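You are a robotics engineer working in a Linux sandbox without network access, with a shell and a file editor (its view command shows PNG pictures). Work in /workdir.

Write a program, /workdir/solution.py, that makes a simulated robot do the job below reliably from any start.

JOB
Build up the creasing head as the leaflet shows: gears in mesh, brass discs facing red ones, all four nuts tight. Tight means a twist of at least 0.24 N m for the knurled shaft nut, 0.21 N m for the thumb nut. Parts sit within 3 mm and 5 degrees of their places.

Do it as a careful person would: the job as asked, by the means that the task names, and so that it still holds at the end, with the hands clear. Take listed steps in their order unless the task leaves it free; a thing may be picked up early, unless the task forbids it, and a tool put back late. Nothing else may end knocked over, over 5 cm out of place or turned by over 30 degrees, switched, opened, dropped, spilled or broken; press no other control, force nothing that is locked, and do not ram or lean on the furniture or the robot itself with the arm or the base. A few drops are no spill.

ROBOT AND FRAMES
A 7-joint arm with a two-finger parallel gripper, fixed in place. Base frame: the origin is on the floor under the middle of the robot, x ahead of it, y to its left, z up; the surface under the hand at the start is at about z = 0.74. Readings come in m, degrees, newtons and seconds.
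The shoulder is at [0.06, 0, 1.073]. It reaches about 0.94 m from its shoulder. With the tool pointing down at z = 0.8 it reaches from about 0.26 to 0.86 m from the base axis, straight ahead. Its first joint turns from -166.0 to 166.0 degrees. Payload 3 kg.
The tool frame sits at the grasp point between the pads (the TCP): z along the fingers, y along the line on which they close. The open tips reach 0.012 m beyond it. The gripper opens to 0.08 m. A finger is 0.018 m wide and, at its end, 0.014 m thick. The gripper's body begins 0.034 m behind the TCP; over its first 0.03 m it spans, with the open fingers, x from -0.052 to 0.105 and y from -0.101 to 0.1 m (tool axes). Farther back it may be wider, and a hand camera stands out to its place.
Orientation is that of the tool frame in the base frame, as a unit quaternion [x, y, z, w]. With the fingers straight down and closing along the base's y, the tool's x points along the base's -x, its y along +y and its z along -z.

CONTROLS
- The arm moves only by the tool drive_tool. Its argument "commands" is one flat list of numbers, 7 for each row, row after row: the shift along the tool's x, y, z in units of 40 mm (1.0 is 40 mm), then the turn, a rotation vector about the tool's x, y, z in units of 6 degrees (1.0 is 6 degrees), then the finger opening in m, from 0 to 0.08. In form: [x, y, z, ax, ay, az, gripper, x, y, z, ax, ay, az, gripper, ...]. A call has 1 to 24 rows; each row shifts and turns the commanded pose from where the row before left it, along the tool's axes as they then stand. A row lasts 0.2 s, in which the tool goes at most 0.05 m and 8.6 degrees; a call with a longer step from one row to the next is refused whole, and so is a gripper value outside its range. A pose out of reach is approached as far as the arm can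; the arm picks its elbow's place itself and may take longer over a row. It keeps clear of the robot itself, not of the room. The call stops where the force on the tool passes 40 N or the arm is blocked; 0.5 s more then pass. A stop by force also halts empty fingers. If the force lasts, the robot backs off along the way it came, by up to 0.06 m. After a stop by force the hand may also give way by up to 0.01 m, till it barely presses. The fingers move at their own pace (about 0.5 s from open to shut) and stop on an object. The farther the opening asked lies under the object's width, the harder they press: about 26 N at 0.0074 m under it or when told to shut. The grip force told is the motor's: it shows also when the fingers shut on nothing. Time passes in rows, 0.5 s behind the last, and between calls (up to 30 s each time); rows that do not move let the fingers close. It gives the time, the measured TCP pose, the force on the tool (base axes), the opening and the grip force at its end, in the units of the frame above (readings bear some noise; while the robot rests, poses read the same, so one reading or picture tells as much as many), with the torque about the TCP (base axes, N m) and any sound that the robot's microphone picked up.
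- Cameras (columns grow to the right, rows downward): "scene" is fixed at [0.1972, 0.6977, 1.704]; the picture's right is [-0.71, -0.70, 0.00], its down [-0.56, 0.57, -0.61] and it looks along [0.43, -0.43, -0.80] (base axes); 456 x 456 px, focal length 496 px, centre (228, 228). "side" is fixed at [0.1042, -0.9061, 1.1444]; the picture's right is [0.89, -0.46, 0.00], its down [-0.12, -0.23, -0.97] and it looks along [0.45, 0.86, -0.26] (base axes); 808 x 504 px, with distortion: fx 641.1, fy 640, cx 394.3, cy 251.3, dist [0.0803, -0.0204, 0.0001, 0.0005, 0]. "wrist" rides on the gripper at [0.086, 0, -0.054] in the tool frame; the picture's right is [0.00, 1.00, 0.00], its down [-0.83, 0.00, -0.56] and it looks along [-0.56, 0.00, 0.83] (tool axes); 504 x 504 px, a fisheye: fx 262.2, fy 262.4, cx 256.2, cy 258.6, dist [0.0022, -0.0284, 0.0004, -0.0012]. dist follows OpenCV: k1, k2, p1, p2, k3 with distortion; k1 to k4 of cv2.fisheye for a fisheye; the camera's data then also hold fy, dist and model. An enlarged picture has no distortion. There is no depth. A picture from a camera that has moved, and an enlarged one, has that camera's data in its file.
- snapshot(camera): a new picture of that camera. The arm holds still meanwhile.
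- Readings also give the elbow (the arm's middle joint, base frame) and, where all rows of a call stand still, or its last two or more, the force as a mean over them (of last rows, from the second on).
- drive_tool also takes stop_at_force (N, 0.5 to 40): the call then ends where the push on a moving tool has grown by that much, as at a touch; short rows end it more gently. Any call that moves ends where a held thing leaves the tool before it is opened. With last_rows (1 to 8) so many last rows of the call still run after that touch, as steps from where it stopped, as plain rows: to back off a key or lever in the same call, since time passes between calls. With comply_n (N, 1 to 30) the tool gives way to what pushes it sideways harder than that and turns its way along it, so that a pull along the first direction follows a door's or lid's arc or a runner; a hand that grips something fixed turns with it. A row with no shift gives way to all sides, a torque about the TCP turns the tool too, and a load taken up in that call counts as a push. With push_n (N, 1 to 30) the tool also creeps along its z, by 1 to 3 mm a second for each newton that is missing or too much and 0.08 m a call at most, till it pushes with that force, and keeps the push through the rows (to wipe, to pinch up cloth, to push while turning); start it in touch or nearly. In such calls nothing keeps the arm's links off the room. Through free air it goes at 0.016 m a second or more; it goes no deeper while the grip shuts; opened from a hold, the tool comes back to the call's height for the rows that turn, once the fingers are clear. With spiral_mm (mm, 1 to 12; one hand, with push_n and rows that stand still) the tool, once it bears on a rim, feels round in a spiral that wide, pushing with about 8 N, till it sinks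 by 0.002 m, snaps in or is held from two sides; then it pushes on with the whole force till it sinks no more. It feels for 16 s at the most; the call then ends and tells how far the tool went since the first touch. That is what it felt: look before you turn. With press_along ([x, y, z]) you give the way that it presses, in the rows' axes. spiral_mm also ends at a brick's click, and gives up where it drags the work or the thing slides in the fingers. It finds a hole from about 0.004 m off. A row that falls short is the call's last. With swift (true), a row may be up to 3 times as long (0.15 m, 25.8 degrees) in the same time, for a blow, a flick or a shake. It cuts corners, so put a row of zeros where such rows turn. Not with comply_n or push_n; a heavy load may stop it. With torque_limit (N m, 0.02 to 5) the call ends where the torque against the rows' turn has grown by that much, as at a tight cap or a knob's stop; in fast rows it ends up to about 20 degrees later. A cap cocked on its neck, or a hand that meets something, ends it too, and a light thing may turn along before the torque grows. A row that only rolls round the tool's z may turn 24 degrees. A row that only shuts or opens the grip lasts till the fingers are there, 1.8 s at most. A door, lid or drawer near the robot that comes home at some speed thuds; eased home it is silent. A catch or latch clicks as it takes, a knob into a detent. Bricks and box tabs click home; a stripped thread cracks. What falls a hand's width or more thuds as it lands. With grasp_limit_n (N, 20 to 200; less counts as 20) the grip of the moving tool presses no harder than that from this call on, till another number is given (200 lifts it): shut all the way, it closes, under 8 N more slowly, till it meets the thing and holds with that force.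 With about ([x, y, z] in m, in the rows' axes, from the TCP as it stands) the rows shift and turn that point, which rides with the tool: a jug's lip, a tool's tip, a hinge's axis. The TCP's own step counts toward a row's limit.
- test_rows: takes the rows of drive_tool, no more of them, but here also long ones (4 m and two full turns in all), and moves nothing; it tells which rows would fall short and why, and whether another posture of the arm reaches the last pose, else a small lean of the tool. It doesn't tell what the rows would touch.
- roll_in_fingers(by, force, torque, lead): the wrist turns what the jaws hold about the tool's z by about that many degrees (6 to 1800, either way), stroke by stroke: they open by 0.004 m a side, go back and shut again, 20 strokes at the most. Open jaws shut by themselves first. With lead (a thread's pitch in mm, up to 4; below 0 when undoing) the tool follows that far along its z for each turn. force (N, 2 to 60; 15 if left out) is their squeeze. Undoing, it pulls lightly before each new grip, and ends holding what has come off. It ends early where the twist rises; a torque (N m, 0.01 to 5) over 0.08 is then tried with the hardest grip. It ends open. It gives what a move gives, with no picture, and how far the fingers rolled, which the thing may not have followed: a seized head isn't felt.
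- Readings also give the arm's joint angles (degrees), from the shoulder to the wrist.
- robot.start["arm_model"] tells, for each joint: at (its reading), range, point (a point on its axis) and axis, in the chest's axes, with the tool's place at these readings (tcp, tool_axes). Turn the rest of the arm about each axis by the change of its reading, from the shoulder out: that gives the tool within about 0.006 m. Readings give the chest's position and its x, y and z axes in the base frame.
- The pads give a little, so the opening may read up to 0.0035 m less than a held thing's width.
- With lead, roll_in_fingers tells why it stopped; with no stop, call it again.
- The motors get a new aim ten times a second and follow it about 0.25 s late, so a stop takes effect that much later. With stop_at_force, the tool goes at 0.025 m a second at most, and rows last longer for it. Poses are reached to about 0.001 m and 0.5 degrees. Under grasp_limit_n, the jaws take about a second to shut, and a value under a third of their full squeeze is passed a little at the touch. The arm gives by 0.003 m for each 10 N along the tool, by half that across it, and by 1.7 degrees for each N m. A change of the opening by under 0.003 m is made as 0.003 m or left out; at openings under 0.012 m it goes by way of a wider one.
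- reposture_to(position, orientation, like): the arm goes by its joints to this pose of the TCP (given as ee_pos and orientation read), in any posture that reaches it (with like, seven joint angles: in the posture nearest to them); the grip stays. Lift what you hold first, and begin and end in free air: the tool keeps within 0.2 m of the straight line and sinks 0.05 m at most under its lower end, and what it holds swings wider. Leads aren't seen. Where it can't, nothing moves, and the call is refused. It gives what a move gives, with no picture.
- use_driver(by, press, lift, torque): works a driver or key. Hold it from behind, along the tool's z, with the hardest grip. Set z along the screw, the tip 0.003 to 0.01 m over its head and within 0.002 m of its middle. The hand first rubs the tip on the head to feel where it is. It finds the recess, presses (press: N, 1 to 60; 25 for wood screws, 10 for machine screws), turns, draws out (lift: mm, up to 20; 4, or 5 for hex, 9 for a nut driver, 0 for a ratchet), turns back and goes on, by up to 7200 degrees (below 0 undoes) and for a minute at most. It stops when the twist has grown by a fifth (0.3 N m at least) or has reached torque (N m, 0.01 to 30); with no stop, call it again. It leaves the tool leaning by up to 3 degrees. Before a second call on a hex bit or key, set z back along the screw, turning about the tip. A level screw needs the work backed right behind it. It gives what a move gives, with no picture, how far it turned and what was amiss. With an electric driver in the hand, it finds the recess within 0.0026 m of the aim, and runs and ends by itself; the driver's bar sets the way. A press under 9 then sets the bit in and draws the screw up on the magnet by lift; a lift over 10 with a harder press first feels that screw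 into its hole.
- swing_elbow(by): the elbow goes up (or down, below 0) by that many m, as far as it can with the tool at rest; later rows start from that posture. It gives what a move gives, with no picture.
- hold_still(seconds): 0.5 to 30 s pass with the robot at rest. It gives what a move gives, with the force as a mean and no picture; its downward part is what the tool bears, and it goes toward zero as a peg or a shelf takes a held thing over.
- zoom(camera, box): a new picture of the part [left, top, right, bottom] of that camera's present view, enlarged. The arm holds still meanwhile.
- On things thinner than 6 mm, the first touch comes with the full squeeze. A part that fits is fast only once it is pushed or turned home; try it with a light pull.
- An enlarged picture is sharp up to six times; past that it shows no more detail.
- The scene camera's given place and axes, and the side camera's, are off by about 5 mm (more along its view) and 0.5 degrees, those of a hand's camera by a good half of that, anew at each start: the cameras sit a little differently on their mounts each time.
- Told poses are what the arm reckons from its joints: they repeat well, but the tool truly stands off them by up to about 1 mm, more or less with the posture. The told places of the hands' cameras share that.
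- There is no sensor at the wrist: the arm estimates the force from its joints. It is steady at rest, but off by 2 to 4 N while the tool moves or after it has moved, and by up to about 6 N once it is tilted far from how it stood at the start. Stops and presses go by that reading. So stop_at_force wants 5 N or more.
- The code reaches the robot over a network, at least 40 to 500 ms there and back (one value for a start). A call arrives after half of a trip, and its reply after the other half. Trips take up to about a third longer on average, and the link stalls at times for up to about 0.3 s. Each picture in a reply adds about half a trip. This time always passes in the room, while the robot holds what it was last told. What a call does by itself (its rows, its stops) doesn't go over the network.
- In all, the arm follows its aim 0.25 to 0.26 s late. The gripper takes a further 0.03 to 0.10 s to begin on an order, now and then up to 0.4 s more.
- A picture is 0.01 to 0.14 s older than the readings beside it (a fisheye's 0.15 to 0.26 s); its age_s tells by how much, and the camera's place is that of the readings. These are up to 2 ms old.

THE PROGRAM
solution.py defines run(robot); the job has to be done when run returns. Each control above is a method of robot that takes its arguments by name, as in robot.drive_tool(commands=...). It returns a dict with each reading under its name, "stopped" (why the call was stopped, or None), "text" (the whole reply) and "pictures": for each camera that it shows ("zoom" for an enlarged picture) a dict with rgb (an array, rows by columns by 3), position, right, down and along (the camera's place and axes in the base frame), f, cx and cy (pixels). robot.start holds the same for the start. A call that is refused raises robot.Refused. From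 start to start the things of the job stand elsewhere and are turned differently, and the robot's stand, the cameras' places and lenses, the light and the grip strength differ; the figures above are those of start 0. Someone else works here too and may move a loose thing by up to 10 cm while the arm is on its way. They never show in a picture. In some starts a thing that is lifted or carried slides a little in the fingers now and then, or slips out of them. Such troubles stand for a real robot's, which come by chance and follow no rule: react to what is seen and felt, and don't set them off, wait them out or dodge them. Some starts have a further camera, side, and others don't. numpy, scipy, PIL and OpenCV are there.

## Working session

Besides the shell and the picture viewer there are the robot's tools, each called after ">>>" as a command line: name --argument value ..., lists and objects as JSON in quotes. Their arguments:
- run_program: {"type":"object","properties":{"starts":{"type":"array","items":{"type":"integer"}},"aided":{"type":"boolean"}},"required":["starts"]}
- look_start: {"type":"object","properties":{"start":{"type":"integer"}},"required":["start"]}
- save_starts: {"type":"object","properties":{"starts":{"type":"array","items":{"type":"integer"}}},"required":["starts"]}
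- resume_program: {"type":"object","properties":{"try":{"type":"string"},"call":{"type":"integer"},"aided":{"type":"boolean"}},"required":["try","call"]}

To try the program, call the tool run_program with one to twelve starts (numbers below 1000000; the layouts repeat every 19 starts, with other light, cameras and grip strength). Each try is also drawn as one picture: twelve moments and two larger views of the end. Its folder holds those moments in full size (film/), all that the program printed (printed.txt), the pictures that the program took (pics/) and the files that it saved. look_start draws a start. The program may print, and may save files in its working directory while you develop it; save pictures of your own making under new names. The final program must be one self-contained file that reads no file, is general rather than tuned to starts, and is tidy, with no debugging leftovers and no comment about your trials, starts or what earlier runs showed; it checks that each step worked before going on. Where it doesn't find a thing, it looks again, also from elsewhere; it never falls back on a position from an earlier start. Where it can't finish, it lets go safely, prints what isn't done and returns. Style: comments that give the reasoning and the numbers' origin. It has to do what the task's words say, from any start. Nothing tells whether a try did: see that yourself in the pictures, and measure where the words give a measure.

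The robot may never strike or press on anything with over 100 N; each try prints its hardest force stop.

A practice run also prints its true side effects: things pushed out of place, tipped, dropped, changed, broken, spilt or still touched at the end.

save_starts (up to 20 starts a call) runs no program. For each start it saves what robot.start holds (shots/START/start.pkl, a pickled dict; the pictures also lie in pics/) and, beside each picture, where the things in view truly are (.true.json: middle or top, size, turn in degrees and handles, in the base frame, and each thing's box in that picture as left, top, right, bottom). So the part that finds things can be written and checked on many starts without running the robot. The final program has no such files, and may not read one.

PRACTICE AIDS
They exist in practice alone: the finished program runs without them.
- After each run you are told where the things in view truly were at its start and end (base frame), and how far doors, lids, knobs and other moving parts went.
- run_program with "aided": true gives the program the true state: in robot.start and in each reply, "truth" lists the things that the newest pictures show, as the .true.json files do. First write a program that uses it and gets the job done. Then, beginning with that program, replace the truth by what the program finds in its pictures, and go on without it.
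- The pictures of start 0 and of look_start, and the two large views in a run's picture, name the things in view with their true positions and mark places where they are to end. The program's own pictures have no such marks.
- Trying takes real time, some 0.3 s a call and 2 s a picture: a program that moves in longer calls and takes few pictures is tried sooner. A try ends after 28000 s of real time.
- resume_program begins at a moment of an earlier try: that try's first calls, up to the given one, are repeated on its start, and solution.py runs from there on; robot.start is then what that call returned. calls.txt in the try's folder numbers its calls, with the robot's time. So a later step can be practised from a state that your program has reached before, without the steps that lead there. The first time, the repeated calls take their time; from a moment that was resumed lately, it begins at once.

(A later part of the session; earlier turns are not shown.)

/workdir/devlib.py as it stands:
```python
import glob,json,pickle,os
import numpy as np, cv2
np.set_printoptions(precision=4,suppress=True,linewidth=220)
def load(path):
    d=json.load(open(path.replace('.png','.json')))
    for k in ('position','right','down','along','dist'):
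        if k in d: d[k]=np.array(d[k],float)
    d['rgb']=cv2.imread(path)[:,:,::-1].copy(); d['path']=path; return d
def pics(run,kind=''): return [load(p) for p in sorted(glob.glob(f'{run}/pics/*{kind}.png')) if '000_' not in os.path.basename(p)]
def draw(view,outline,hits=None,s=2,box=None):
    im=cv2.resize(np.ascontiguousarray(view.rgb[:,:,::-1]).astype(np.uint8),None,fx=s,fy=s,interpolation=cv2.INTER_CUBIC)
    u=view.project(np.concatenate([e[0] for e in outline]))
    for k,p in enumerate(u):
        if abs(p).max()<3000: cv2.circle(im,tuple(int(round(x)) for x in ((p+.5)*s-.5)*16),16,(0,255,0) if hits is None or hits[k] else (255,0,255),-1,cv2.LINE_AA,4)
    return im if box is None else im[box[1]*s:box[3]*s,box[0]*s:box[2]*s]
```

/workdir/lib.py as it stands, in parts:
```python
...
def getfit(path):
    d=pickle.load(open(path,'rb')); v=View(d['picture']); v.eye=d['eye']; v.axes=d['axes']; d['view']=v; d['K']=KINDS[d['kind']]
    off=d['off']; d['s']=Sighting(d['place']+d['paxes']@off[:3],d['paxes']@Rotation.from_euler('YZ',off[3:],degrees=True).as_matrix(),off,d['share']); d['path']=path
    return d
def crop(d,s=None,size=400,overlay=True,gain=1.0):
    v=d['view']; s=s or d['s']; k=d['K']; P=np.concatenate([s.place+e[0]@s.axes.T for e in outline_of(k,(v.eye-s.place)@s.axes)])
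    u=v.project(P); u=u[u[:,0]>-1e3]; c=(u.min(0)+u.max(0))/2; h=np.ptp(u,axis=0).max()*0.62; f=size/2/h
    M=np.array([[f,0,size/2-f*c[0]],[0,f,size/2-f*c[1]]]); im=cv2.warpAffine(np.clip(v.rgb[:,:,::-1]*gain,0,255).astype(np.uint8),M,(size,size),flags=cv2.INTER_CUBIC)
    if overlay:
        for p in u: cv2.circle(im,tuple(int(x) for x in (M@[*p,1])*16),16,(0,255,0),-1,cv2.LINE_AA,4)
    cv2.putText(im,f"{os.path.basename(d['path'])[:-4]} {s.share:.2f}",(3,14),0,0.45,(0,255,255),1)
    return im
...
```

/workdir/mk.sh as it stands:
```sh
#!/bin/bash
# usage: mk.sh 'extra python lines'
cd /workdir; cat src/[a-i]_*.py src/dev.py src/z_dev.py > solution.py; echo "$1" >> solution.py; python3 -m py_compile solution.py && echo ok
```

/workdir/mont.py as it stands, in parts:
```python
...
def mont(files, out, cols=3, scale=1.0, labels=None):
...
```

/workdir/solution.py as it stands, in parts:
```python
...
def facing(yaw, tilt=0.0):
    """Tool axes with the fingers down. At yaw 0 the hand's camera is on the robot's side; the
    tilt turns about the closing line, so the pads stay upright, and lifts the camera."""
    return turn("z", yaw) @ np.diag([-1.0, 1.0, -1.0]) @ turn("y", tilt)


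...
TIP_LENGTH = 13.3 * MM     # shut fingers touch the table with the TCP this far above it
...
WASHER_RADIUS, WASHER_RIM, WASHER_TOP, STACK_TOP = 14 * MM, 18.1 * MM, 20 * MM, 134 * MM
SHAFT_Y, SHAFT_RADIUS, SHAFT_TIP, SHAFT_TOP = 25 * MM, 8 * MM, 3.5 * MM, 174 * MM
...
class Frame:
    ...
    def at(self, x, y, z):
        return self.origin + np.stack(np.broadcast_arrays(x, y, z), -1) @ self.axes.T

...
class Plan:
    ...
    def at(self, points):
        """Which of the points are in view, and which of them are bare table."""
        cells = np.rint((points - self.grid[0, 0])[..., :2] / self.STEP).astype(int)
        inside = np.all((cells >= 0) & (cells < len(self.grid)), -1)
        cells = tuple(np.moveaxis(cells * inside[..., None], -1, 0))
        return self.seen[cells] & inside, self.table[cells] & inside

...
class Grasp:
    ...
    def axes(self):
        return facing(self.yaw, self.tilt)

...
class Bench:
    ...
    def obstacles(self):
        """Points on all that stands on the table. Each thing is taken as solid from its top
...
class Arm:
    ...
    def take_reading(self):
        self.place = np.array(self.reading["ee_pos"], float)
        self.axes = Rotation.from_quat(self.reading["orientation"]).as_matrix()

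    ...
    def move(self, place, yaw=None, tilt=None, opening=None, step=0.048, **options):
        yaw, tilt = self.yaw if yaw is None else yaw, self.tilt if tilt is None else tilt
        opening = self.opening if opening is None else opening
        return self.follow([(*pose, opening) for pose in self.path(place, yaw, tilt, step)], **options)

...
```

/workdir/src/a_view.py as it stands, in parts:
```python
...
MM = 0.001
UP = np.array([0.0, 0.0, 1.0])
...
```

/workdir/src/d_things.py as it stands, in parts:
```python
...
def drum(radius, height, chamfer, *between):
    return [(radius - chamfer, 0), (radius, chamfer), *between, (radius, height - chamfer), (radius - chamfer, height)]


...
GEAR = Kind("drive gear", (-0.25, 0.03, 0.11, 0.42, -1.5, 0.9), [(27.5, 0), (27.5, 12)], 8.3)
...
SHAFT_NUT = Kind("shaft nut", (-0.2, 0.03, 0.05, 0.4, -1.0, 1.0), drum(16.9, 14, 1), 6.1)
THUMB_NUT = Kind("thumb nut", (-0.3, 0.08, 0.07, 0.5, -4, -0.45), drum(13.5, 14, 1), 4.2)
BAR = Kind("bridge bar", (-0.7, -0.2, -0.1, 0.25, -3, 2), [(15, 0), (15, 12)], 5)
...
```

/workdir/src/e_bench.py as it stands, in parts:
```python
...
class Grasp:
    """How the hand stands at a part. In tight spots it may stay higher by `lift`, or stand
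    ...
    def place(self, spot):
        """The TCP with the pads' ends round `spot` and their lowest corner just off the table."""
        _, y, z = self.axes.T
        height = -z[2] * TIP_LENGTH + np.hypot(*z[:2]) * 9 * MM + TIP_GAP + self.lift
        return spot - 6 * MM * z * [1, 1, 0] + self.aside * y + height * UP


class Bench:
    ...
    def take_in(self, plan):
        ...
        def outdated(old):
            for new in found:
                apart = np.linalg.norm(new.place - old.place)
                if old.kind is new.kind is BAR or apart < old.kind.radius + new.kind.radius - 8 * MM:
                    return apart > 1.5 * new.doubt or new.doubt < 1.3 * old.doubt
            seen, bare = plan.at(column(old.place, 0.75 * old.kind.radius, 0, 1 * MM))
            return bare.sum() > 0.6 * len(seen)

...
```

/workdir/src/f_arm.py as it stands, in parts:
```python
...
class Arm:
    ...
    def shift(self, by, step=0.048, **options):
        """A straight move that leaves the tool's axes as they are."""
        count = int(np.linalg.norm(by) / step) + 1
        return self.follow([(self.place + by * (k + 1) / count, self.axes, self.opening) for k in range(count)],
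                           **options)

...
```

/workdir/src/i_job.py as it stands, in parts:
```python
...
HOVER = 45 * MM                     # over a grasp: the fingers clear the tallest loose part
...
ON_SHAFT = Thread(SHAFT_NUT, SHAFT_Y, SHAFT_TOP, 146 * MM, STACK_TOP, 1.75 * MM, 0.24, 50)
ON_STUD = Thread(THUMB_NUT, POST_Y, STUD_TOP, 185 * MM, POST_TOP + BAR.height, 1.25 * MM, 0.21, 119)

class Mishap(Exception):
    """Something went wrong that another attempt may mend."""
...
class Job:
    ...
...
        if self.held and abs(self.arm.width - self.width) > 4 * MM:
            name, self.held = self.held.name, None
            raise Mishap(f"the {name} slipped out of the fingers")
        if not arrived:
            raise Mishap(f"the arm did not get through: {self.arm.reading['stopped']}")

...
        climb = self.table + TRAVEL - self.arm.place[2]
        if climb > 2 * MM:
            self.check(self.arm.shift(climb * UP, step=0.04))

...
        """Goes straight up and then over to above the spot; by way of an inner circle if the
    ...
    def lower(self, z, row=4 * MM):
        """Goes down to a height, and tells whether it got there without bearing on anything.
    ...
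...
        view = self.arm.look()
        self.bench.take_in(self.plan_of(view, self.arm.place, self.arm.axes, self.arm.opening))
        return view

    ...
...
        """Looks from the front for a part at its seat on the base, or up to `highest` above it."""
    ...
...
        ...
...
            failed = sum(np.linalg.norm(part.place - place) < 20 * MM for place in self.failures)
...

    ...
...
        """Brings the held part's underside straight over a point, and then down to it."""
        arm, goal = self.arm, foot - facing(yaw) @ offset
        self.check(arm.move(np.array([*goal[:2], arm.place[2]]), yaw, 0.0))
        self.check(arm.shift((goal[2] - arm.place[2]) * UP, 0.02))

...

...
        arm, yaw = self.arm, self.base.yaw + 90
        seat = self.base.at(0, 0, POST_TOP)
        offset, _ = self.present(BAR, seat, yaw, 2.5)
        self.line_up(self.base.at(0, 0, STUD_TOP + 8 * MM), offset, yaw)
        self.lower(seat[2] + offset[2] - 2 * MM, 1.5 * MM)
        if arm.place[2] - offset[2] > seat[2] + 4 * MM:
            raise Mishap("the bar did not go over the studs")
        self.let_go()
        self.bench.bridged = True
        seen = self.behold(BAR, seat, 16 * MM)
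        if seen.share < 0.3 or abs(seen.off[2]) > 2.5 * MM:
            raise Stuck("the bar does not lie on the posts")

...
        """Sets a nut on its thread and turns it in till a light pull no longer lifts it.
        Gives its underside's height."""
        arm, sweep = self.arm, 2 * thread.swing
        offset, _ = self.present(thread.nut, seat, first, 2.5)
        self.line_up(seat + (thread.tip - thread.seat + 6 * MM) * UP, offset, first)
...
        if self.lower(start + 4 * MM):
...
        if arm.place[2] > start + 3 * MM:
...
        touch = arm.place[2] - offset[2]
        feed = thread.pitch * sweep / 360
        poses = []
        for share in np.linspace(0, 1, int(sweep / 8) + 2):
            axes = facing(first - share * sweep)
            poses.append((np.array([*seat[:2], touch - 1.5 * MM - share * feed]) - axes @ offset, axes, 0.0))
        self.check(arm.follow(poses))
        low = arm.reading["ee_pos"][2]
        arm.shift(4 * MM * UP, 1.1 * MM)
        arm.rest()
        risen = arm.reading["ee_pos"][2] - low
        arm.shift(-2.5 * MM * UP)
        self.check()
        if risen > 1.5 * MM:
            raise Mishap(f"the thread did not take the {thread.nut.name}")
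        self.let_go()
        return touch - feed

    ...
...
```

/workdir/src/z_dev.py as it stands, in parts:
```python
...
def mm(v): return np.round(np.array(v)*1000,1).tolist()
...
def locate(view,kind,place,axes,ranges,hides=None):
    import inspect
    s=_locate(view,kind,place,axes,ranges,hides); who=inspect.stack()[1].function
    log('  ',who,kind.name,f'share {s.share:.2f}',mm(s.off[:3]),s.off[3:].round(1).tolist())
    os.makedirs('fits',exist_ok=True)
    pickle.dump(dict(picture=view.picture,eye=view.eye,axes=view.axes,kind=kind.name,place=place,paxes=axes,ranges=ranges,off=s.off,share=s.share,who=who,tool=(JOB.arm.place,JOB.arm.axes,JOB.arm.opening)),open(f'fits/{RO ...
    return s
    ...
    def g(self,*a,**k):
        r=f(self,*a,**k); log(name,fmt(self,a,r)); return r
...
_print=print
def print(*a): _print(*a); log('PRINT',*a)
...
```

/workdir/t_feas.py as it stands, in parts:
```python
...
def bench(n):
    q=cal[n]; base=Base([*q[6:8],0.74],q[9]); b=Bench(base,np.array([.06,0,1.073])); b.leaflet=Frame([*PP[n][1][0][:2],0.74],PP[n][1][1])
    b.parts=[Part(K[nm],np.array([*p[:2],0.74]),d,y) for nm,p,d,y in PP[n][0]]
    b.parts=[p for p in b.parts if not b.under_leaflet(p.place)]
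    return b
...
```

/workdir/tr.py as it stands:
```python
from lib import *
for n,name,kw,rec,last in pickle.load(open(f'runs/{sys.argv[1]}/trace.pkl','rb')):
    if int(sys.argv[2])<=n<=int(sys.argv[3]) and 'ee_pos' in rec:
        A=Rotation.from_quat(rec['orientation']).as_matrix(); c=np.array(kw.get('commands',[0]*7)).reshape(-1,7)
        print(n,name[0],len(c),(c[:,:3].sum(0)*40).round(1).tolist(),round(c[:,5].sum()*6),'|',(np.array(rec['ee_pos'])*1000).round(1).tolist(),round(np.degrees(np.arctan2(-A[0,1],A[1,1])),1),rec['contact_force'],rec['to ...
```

View /workdir/v/a.png

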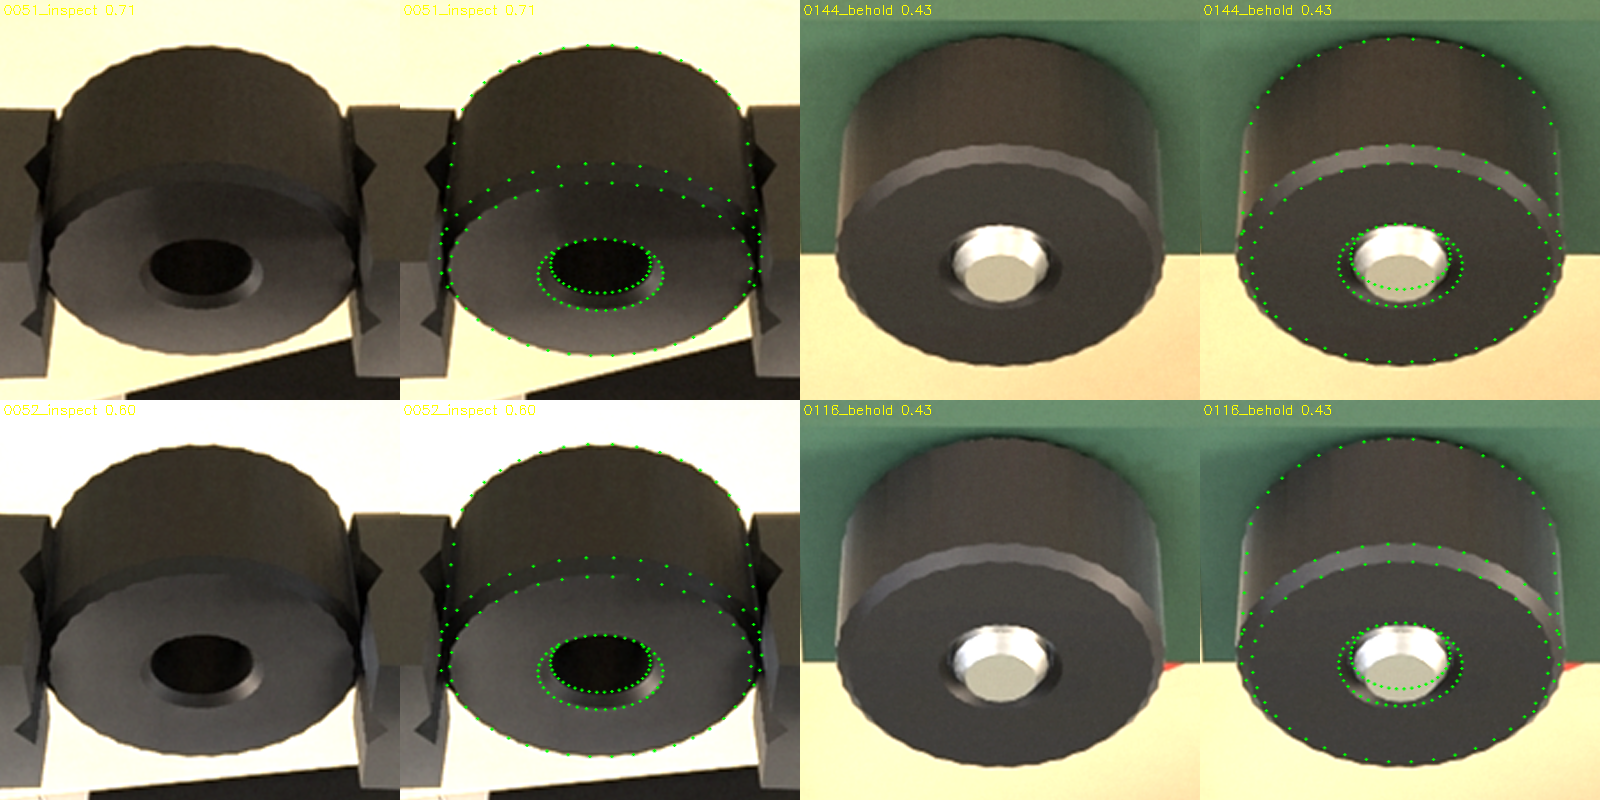

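```bash
cd /workdir; python3 t_prof.py thumb 020_start1 020_start3 | sed 's/np.float64//g' | cut -c1-300; cat > t_ins.py <<'EOF'
from lib import *
# free and pinned in-hand fits
for r in sys.argv[1:]:
    out=[]
    for p in sorted(glob.glob(f'runs/{r}/fits/*_inspect.pkl')):
        d=getfit(p); s=locate(d['view'],d['K'],d['place'],d['paxes'],d['ranges'])
        R=list(d['ranges']); R[2]=(0,0,0.00003); t=locate(d['view'],d['K'],d['place'],d['paxes'],R)
        out.append(f"{d['kind'].split()[-2]} {s.off[0]*1e3:.1f},{s.off[2]*1e3:.1f}({s.share:.2f})>{t.off[0]*1e3:.1f}({t.share:.2f})")
    print(r,' | '.join(out))
EOF
sed -i 's/drum(13.5, 14, 1), 4.2)/drum(13.85, 14, 1), 4.2)/' src/d_things.py; python3 t_ins.py 018_start0 019_start0 020_start1 020_start3
```

```text
thumb nut [13.87  1.01 14.13  4.39  0.83] [(0.85), (0.84), (0.7), (0.55), (0.76)] [[0.2, 0.0, 0.0, -0.1], [0.2, 0.0, 0.0, -0.2], [-0.0, -0.4, 0.0, 0.1], [-0.4, 0.0, -0.0, 0.6], [0.0, -0.5, 0.0, 0.0]]
[-0.9  0.   0.1  1.5  0. ] 0.83
[ 0.   0.2 -0.1  0.   0. ] 0.73
[ 0.1 -0.1 -1.3 -0.1  0. ] 0.8
[-0.2  0.2  0.  -0.  -0. ] 0.73
018_start0 drive -0.2,0.1(0.57)>-0.0(0.56) | drive 0.1,0.7(0.61)>1.1(0.56) | blue 0.3,0.5(0.89)>1.0(0.86) | blue 0.9,0.0(0.88)>1.0(0.87) | red -0.1,0.3(0.92)>0.2(0.92) | brass -0.3,0.3(0.81)>0.2(0.79) | brass -0.4,0.2(0.83)>-0.0(0.82) | brass 0.5,-0.3(0.84)>-0.0(0.78)
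019_start0 yellow -0.2,0.4(0.91)>0.7(0.77) | yellow 0.4,-0.0(0.90)>0.3(0.90) | red 1.4,0.1(0.89)>1.5(0.90) | brass -0.5,0.3(0.83)>-0.1(0.81) | green 0.6,-0.2(0.86)>0.2(0.88) | green 0.7,-0.1(0.89)>0.6(0.89) | red 0.6,0.1(0.88)>0.8(0.88) | brass -0.4,0.2(0.83)>-0.1(0.81) | shaft -0.6,0.7(0.72)>0.6(0.54) | shaft -0.5,0.8(0.70)>0.8(0.54)
020_start1 bridge 0.3,0.1(0.64)>0.4(0.64) | thumb -0.8,0.3(0.70)>-0.3(0.67) | thumb -1.2,0.5(0.70)>-0.4(0.64)
020_start3 bridge 1.1,0.4(0.61)>1.6(0.53) | thumb -0.4,-0.9(0.70)>-1.9(0.53)
```

```bash
cd /workdir; python3 - <<'EOF'
p='/workdir/src/d_things.py'; s=open(p).read()
s=s.replace("drum(13.85, 14, 1), 4.2)","drum(13.9, 14, 1), 4.3)")
open(p,'w').write(s)
p='/workdir/src/e_bench.py'; s=open(p).read()
s=s.replace('''                if old.kind is new.kind is BAR or apart < old.kind.radius + new.kind.radius - 8 * MM:
''','''                if old.kind is new.kind and (old.kind is BAR or apart < 1.5 * old.kind.radius):
''')
open(p,'w').write(s)
p='/workdir/src/i_job.py'; s=open(p).read()
s=s.replace("STUD_TOP, 185 * MM,","STUD_TOP, 180.5 * MM,")
old=s[s.index("        self.line_up(seat + (thread.tip"):s.index("        touch = arm.place[2]")]
new='''        start = self.table + thread.start + offset[2]
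        # The camera is least sure along its line of sight, so that is the way to try other places.
        for nudge in (0, 1.3 * MM, -2.6 * MM):
            offset[0] += nudge
            self.line_up(seat + (thread.tip - thread.seat + 5 * MM) * UP, offset, first)
            if self.lower(max(start + 4 * MM, arm.place[2] - 28 * MM), 2.5 * MM):
                self.lower(start - 4 * MM, 1 * MM)
            if arm.place[2] < start + 2.5 * MM:
                break
            self.check(arm.shift((self.table + thread.tip + offset[2] + 5 * MM - arm.place[2]) * UP, 0.01))
        else:
            raise Mishap(f"the {thread.nut.name} did not go over the tip")
'''
new=new.replace("max(start + 4 * MM, arm.place[2] - 28 * MM)","start + 4 * MM")
s=s.replace(old,new)
s=s.replace("return failed, np.linalg.norm(part.place - self.arm.place)","return failed, np.linalg.norm(part.place - self.arm.place) + 20 * part.doubt")
open(p,'w').write(s)
EOF
cat > /tmp/hook.py <<'EOF'
LAST=0
def HOOK(job):
    arm,b=job.arm,job.bench
    def press(part,g,by):
        goal=g.place(part.place); job.travel(goal,g.yaw,g.tilt,g.opening); arm.shift((goal[2]+0.02-arm.place[2])*UP); job.lower(goal[2]+0.004); job.lower(goal[2]-0.004,0.001)
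        _print('touch',mm(arm.place-goal),arm.force); arm.shift(-0.0025*UP); _print(arm.force)
        arm.shift(by,0.005); _print('dragged',arm.force,arm.reading['stopped']); job.rise(); job.look_round()
        _print([mm(p.place-part.place) for p in b.parts if p.kind is part.kind],mm(by))
    bar=[p for p in b.parts if p.kind is BAR][0]
    press(bar,Grasp(bar.yaw%180-90,0,0.08,BAR.height),np.array([0,0.03,0]))
    nut=min([p for p in b.parts if p.kind is SHAFT_NUT],key=lambda p:p.place[1])
    press(nut,Grasp(0,-8,0.08,0.014,0.047),np.array([-0.04,0,0]))
    job.attempt(job.put_ring,GEAR,-1); job.gear_turn+=9
    try: job.attempt(job.put_ring,GEAR,1)
    except Stuck as e: _print(e)
EOF
./mk.sh "$(cat /tmp/hook.py)"
```

```text
ok
```

>>> run_program --starts '[0]'

```text
start 0: the program ran to its end; ended at 151 s after 75 calls; force stops 1, the hardest at 40 N; side effects: none; picture: runs/021_start0/film.png
truly, at the start (base frame, m): drive gear middle [0.447, 0.356, 0.746], turned 47.0 degrees; short blue spacer middle [0.628, -0.256, 0.746], turned -30.0 degrees; brass creasing disc middle [0.493, 0.491, 0.747], turned -161.0 degrees; long yellow spacer middle [0.598, -0.153, 0.754], turned -48.0 degrees; brass creasing disc middle [0.633, 0.392, 0.747], turned -79.0 degrees; medium green spacer middle [0.56, -0.229, 0.75], turned -115.0 degrees; brass creasing disc middle [0.645, 0.288, 0.747], turned 107.0 degrees; drive gear middle [0.584, 0.173, 0.746], turned 38.0 degrees; short blue spacer middle [0.793, -0.018, 0.746], turned -140.0 degrees; red grooved disc middle [0.737, 0.089, 0.747], turned -109.0 degrees; long yellow spacer middle [0.685, -0.099, 0.754], turned 12.0 degrees; red grooved disc middle [0.873, 0.054, 0.747],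 turned -152.0 degrees; medium green spacer middle [0.734, 0.386, 0.75], turned -113.0 degrees; red grooved disc middle [0.843, -0.097, 0.747], turned 29.0 degrees; bridge bar middle [0.471, 0.045, 0.746], turned -4.0 degrees; knurled shaft nut middle [0.81, -0.331, 0.747], turned 18.0 degrees
truly, at the end (base frame, m): drive gear middle [0.66, 0.075, 0.774], turned 45.0 degrees; short blue spacer middle [0.628, -0.256, 0.746], turned -30.0 degrees; brass creasing disc middle [0.493, 0.491, 0.747], turned -161.0 degrees; long yellow spacer middle [0.598, -0.153, 0.754], turned -48.0 degrees; brass creasing disc middle [0.633, 0.392, 0.747], turned -79.0 degrees; medium green spacer middle [0.56, -0.229, 0.75], turned -115.0 degrees; brass creasing disc middle [0.645, 0.288, 0.747], turned 107.0 degrees; drive gear middle [0.66, 0.025, 0.767], turned 7.0 degrees; short blue spacer middle [0.793, -0.018, 0.746], turned -140.0 degrees; red grooved disc middle [0.737, 0.089, 0.747], turned -109.0 degrees; long yellow spacer middle [0.685, -0.099, 0.754], turned 12.0 degrees; red grooved disc middle [0.873, 0.054, 0.747], turned -152.0 degrees; medium green spacer middle [0.734, 0.386, 0.75], turned -113.0 degrees; red grooved disc middle [0.843, -0.097, 0.747], turned 29.0 degrees; bridge bar middle [0.471, 0.075, 0.746], turned -4.0 degrees; knurled shaft nut middle [0.774, -0.331, 0.747], turned 18.0 degrees
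touch [0.2, 0.4, -0.7] [-0.5 -2.1  2.1]
[-1.7 -2.2  8.1]
dragged [ 0.4 -2.9  7.6] None
[[1.0, 29.5, 0.0]] [0.0, 30.0, 0.0]
touch [-1.9, 0.0, -0.0] [ 0.7 -1.6  1.2]
[-0.7  0.1  6.2]
dragged [ 1.5 -2.2  4.5] None
[[-38.3, -1.3, 0.0], [27.7, 476.7, 0.0]] [-40.0, 0.0, 0.0]
the drive gear has not gone down to its seat
done 0 sim 150s real 173s
```

```bash
cd /workdir; tail -12 runs/021_start0/log.txt | cut -c1-150; grep "passed its" runs/021_start0/trace.txt | cut -c1-200; python3 - <<'EOF'
from lib import *
d=getfit(sorted(glob.glob('runs/021_start0/fits/*behold*'))[-1]); im=np.clip(d['view'].rgb[:,:,::-1]*1.5,0,255).astype(np.uint8)
mont([im,crop(d,size=504,gain=1.5)],'v/a.png',2,1.3)
EOF
```

```text
[41 87s] choose drive gear at [-75.0, 122.8] doubt 2.3 yaw 112 tilt 0 op 71 lift 0 aside 0 room 5.0
[45 96s]    hover drive gear share 0.72 [-0.8, -0.9, -0.0] [-0.0, 2.7]
[48 103s] take width 0.0542 grip 26.0 z 0.7535 F [ 0.5 -0.6  1.4] swivel 16
[51 106s]    inspect drive gear share 0.61 [0.5, -0.3, 0.6] [-0.7, -1.9]
[55 115s] let_go z 0.8859 yaw 90.0
[58 120s]    behold drive gear share 0.61 [-0.1, 0.1, -0.6] [0.0, 8.2]
[58 120s] choose drive gear at [-212.7, 304.9] doubt 2.9 yaw 90 tilt 0 op 71 lift 0 aside 0 room 5.0
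[62 126s]    hover drive gear share 0.74 [-0.6, -1.9, -0.0] [0.0, -6.7]
[65 134s] take width 0.0538 grip 25.9 z 0.7533 F [-0.5 -1.   3.5] swivel 17
[68 138s]    inspect drive gear share 0.62 [-0.1, -0.3, 0.5] [-0.9, -6.9]
[72 146s] let_go z 0.8868 yaw 88.8
[75 150s]    behold drive gear share 0.29 [0.3, -0.0, 7.1] [0.0, -7.0]
20 [43] drive_tool {'commands': 14, 'stop_at_force': 7} 42.0 [0.5153, 0.1157, 0.7534] [1.0, -0.002, 0.001, -0.001] [-0.1, -1.2, 0.5] [0.31, -0.25, 0.1] 0.0099 0.1 [-3.6, 28.2, 13.4, 139.3, -25.7, 14.4
```

View /workdir/v/a.png

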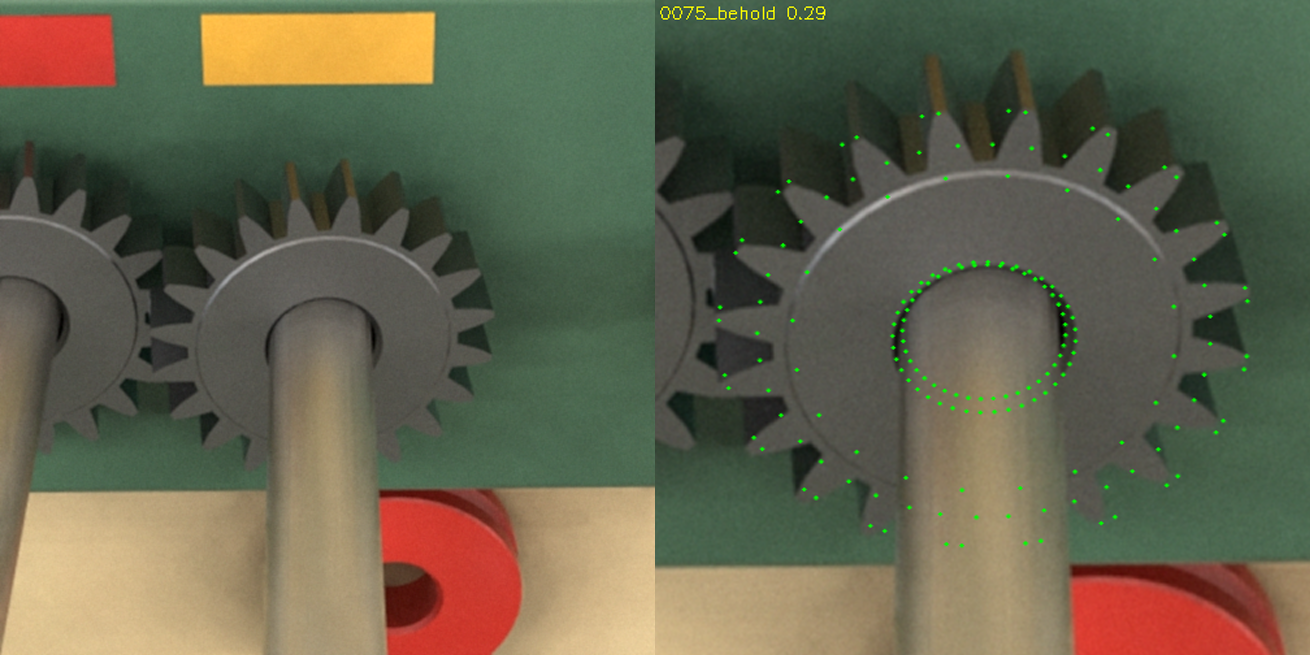

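```bash
cd /workdir; python3 - <<'EOF'
p='/workdir/src/i_job.py'; s=open(p).read()
new='''    def roll_gear(self, side, height, way):
        """Rolls a gear on its shaft by a tooth, with a fingertip's edge as the rack. The hand leans
        back from the shafts, and its middle stands in the gap between shaft and post."""
        arm, base, opening, stroke = self.arm, self.base, 53 * MM, 10 * MM
        edge = np.array([-9 * MM, -side * (opening / 2 + 7 * MM), TIP_LENGTH])
        points = self.bench.obstacles()
        points = points[np.linalg.norm(points - base.at(0, side * SHAFT_Y, height), axis=1) > GEAR.radius + 8 * MM]

        def place(tilt, ahead, along):
            return base.at(ahead - GEAR.radius, side * SHAFT_Y + way * along, height) - facing(base.yaw, tilt) @ edge

        def room(tilt):
            return min(self.bench.room(place(tilt, 0, along), facing(base.yaw, tilt), opening, points)
                       for along in (-stroke / 2, stroke / 2))

        tilt = max((-24, -28, -20), key=lambda tilt: min(room(tilt), 0))
        start = place(tilt, -7 * MM, -stroke / 2)
        self.travel(start, base.yaw, tilt, opening)
        self.check(arm.shift((start[2] + HOVER - arm.place[2]) * UP, 0.02))
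        self.check(self.lower(start[2]))
        self.check(arm.move(start))
        arm.shift(11 * MM * base.axes[:, 0], 1 * MM, stop_at_force=6)
        arm.shift(1 * MM * base.axes[:, 0])
        arm.shift(way * stroke * base.axes[:, 1], 1.5 * MM, stop_at_force=15)
        self.check(arm.shift(-8 * MM * base.axes[:, 0]))

    def put_bar(self):'''
s=s.replace("    def put_bar(self):",new)
open(p,'w').write(s)
EOF
cat > /tmp/hook.py <<'EOF'
LAST=0; RESUME='/workdir/runs/021_start0/state1.pkl'
def HOOK(job):
    job.arm.take_reading()
    for side,h,way in ((-1,0.026,1),(1,0.034,1),(-1,0.026,-1)):
        job.roll_gear(side,h,way)
        for sd in (-1,1): s=job.behold(GEAR,job.base.at(0,sd*SHAFT_Y,WASHER_TOP),0.016)
        if s.off[2]<0.002: break
EOF
ls runs/021_start0/*.pkl; ./mk.sh "$(cat /tmp/hook.py)"; sed -i 's/state1.pkl/state0.pkl/' solution.py
```

```text
runs/021_start0/state0.pkl
runs/021_start0/trace.pkl
ok
```

>>> resume_program --try "021_start0" --call 75

```text
start 0: the program ran to its end; ended at 172 s after 13 calls; force stops 1, the hardest at 40 N; side effects: none; picture: runs/022_start0/film.png
truly, at the start (base frame, m): drive gear middle [0.447, 0.356, 0.746], turned 47.0 degrees; short blue spacer middle [0.628, -0.256, 0.746], turned -30.0 degrees; brass creasing disc middle [0.493, 0.491, 0.747], turned -161.0 degrees; long yellow spacer middle [0.598, -0.153, 0.754], turned -48.0 degrees; brass creasing disc middle [0.633, 0.392, 0.747], turned -79.0 degrees; medium green spacer middle [0.56, -0.229, 0.75], turned -115.0 degrees; brass creasing disc middle [0.645, 0.288, 0.747], turned 107.0 degrees; drive gear middle [0.584, 0.173, 0.746], turned 38.0 degrees; short blue spacer middle [0.793, -0.018, 0.746], turned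 -140.0 degrees; red grooved disc middle [0.737, 0.089, 0.747], turned -109.0 degrees; long yellow spacer middle [0.685, -0.099, 0.754], turned 12.0 degrees; red grooved disc middle [0.873, 0.054, 0.747], turned -152.0 degrees; medium green spacer middle [0.734, 0.386, 0.75], turned -113.0 degrees; red grooved disc middle [0.843, -0.097, 0.747], turned 29.0 degrees; bridge bar middle [0.471, 0.045, 0.746], turned -4.0 degrees; knurled shaft nut middle [0.81, -0.331, 0.747], turned 18.0 degrees
truly, at the end (base frame, m): drive gear middle [0.66, 0.075, 0.766], turned 50.0 degrees; short blue spacer middle [0.628, -0.256, 0.746], turned -30.0 degrees; brass creasing disc middle [0.493, 0.491, 0.747], turned -161.0 degrees; long yellow spacer middle [0.598, -0.153, 0.754], turned -48.0 degrees; brass creasing disc middle [0.633, 0.392, 0.747], turned -79.0 degrees; medium green spacer middle [0.56, -0.229, 0.75], turned -115.0 degrees; brass creasing disc middle [0.645, 0.288, 0.747], turned 107.0 degrees; drive gear middle [0.66, 0.025, 0.766], turned -7.0 degrees; short blue spacer middle [0.793, -0.018, 0.746], turned -140.0 degrees; red grooved disc middle [0.737, 0.089, 0.747], turned -109.0 degrees; long yellow spacer middle [0.685, -0.099, 0.754], turned 12.0 degrees; red grooved disc middle [0.873, 0.054, 0.747], turned -152.0 degrees; medium green spacer middle [0.734, 0.386, 0.75], turned -113.0 degrees; red grooved disc middle [0.843, -0.097, 0.747], turned 29.0 degrees; bridge bar middle [0.471, 0.075, 0.746], turned -4.0 degrees; knurled shaft nut middle [0.774, -0.331, 0.747], turned 18.0 degrees
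done 0 sim 171s real 22s
```

```bash
cd /workdir; cat runs/022_start0/log.txt | cut -c1-150; python3 tr.py 022_start0 0 999; ls src; grep -n "    def " src/i_job.py | tr -s ' ' | tr '\n' ' '
```

```text
[86 169s]    behold drive gear share 0.62 [-0.0, 0.1, 0.1] [0.0, -6.5]
[88 171s]    behold drive gear share 0.66 [-0.1, 0.1, 0.3] [0.0, -4.1]
76 d 3 [-41.6, -89.4, 6.3] 0 | [613.7, -13.9, 979.5] 0.1 [0.6, -2.2, 0.4] 0.3 0.0526 
77 d 9 [65.3, 0.0, 146.6] 0 | [613.1, -14.8, 819.4] -0.0 [0.1, -1.8, 1.7] 0.04 0.0526 
78 d 12 [18.3, 0.0, 41.1] 0 | [612.8, -14.7, 774.6] -0.0 [-0.1, -2.2, 1.3] 0.22 0.0526 
79 d 1 [0.0, 0.0, 0.0] 0 | [612.7, -14.8, 774.8] -0.0 [-0.1, -2.2, 1.3] 0.22 0.0526 
80 d 12 [-10.0, 0.0, 4.5] 0 | [621.1, -14.7, 774.5] 0.4 [-2.2, -1.8, 0.9] 0.27 0.0526 in row 12: the force on the tool
81 d 1 [-0.9, -0.0, 0.4] 0 | [621.3, -14.7, 774.4] 0.1 [-3.9, -1.9, 0.5] 0.33 0.0526 
82 d 7 [-0.1, 10.0, -0.0] 0 | [621.6, -5.1, 774.1] 0.1 [-4.9, -0.1, 1.5] 0.13 0.0526 
83 d 1 [7.3, 0.1, -3.2] 0 | [614.8, -5.2, 774.5] -0.0 [0.7, -2.2, 0.9] 0.09 0.0526 
84 d 6 [-82.0, -1.1, -188.3] 0 | [612.8, -5.2, 979.6] -0.0 [0.8, -1.6, -0.7] 0.3 0.0526 
85 d 3 [40.9, 29.5, -11.5] 1 | [570.7, 24.2, 980.0] -0.6 [0.5, -3.4, -0.2] -0.05 0.0797 
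87 d 2 [0.5, 50.5, -0.1] -1 | [570.9, 75.1, 979.4] 0.2 [-0.2, -3.7, -0.6] -0.13 0.0797 
a_view.py
b_edges.py
c_body.py
d_things.py
dev.py
e_bench.py
f_arm.py
g_shapes.py
h_base.py
i_job.py
z_dev.py
38: def __init__(self, robot): 48: def base(self): 52: def table(self): 56: def check(self, arrived=True): 63: def rise(self): 68: def travel(self, spot, yaw, tilt=0.0, opening=None, height=TRAVEL): 83: def lower(self, z, row=4 * MM): 95: def plan_of(self, view, place, axes, opening): 100: def look_round(self): 105: def find_base(self): 119: def feel_table(self): 130: def survey(self): 160: def search(self, kind): 173: def inspect(self): 181: def behold(self, kind, seat, highest): 193: def choose(self, kind): 198: def rank(part): 212: def hover(self, part, grasp, room): 237: def take(self, part, grasp, room): 265: def set_down(self): 288: def fetch(self, kind): 302: def present(self, kind, seat, yaw, crooked): 314: def line_up(self, foot, offset, yaw): 320: def let_go(self): 325: def put_ring(self, kind, side): 342: def roll_gear(self, side, height, way): 350: def place(tilt, ahead, along): 353: def room(tilt): 368: def put_bar(self): 382: def start_nut(self, thread, seat, first): 417: def wind_back(self, thread, seat, underside, first): 424: def run_down(self, thread, seat, underside, first): 436: def tighten(self, thread): 454: def put_nut(self, thread, side): 471: def steps(self): 480: def attempt(self, action, *arguments): 
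```

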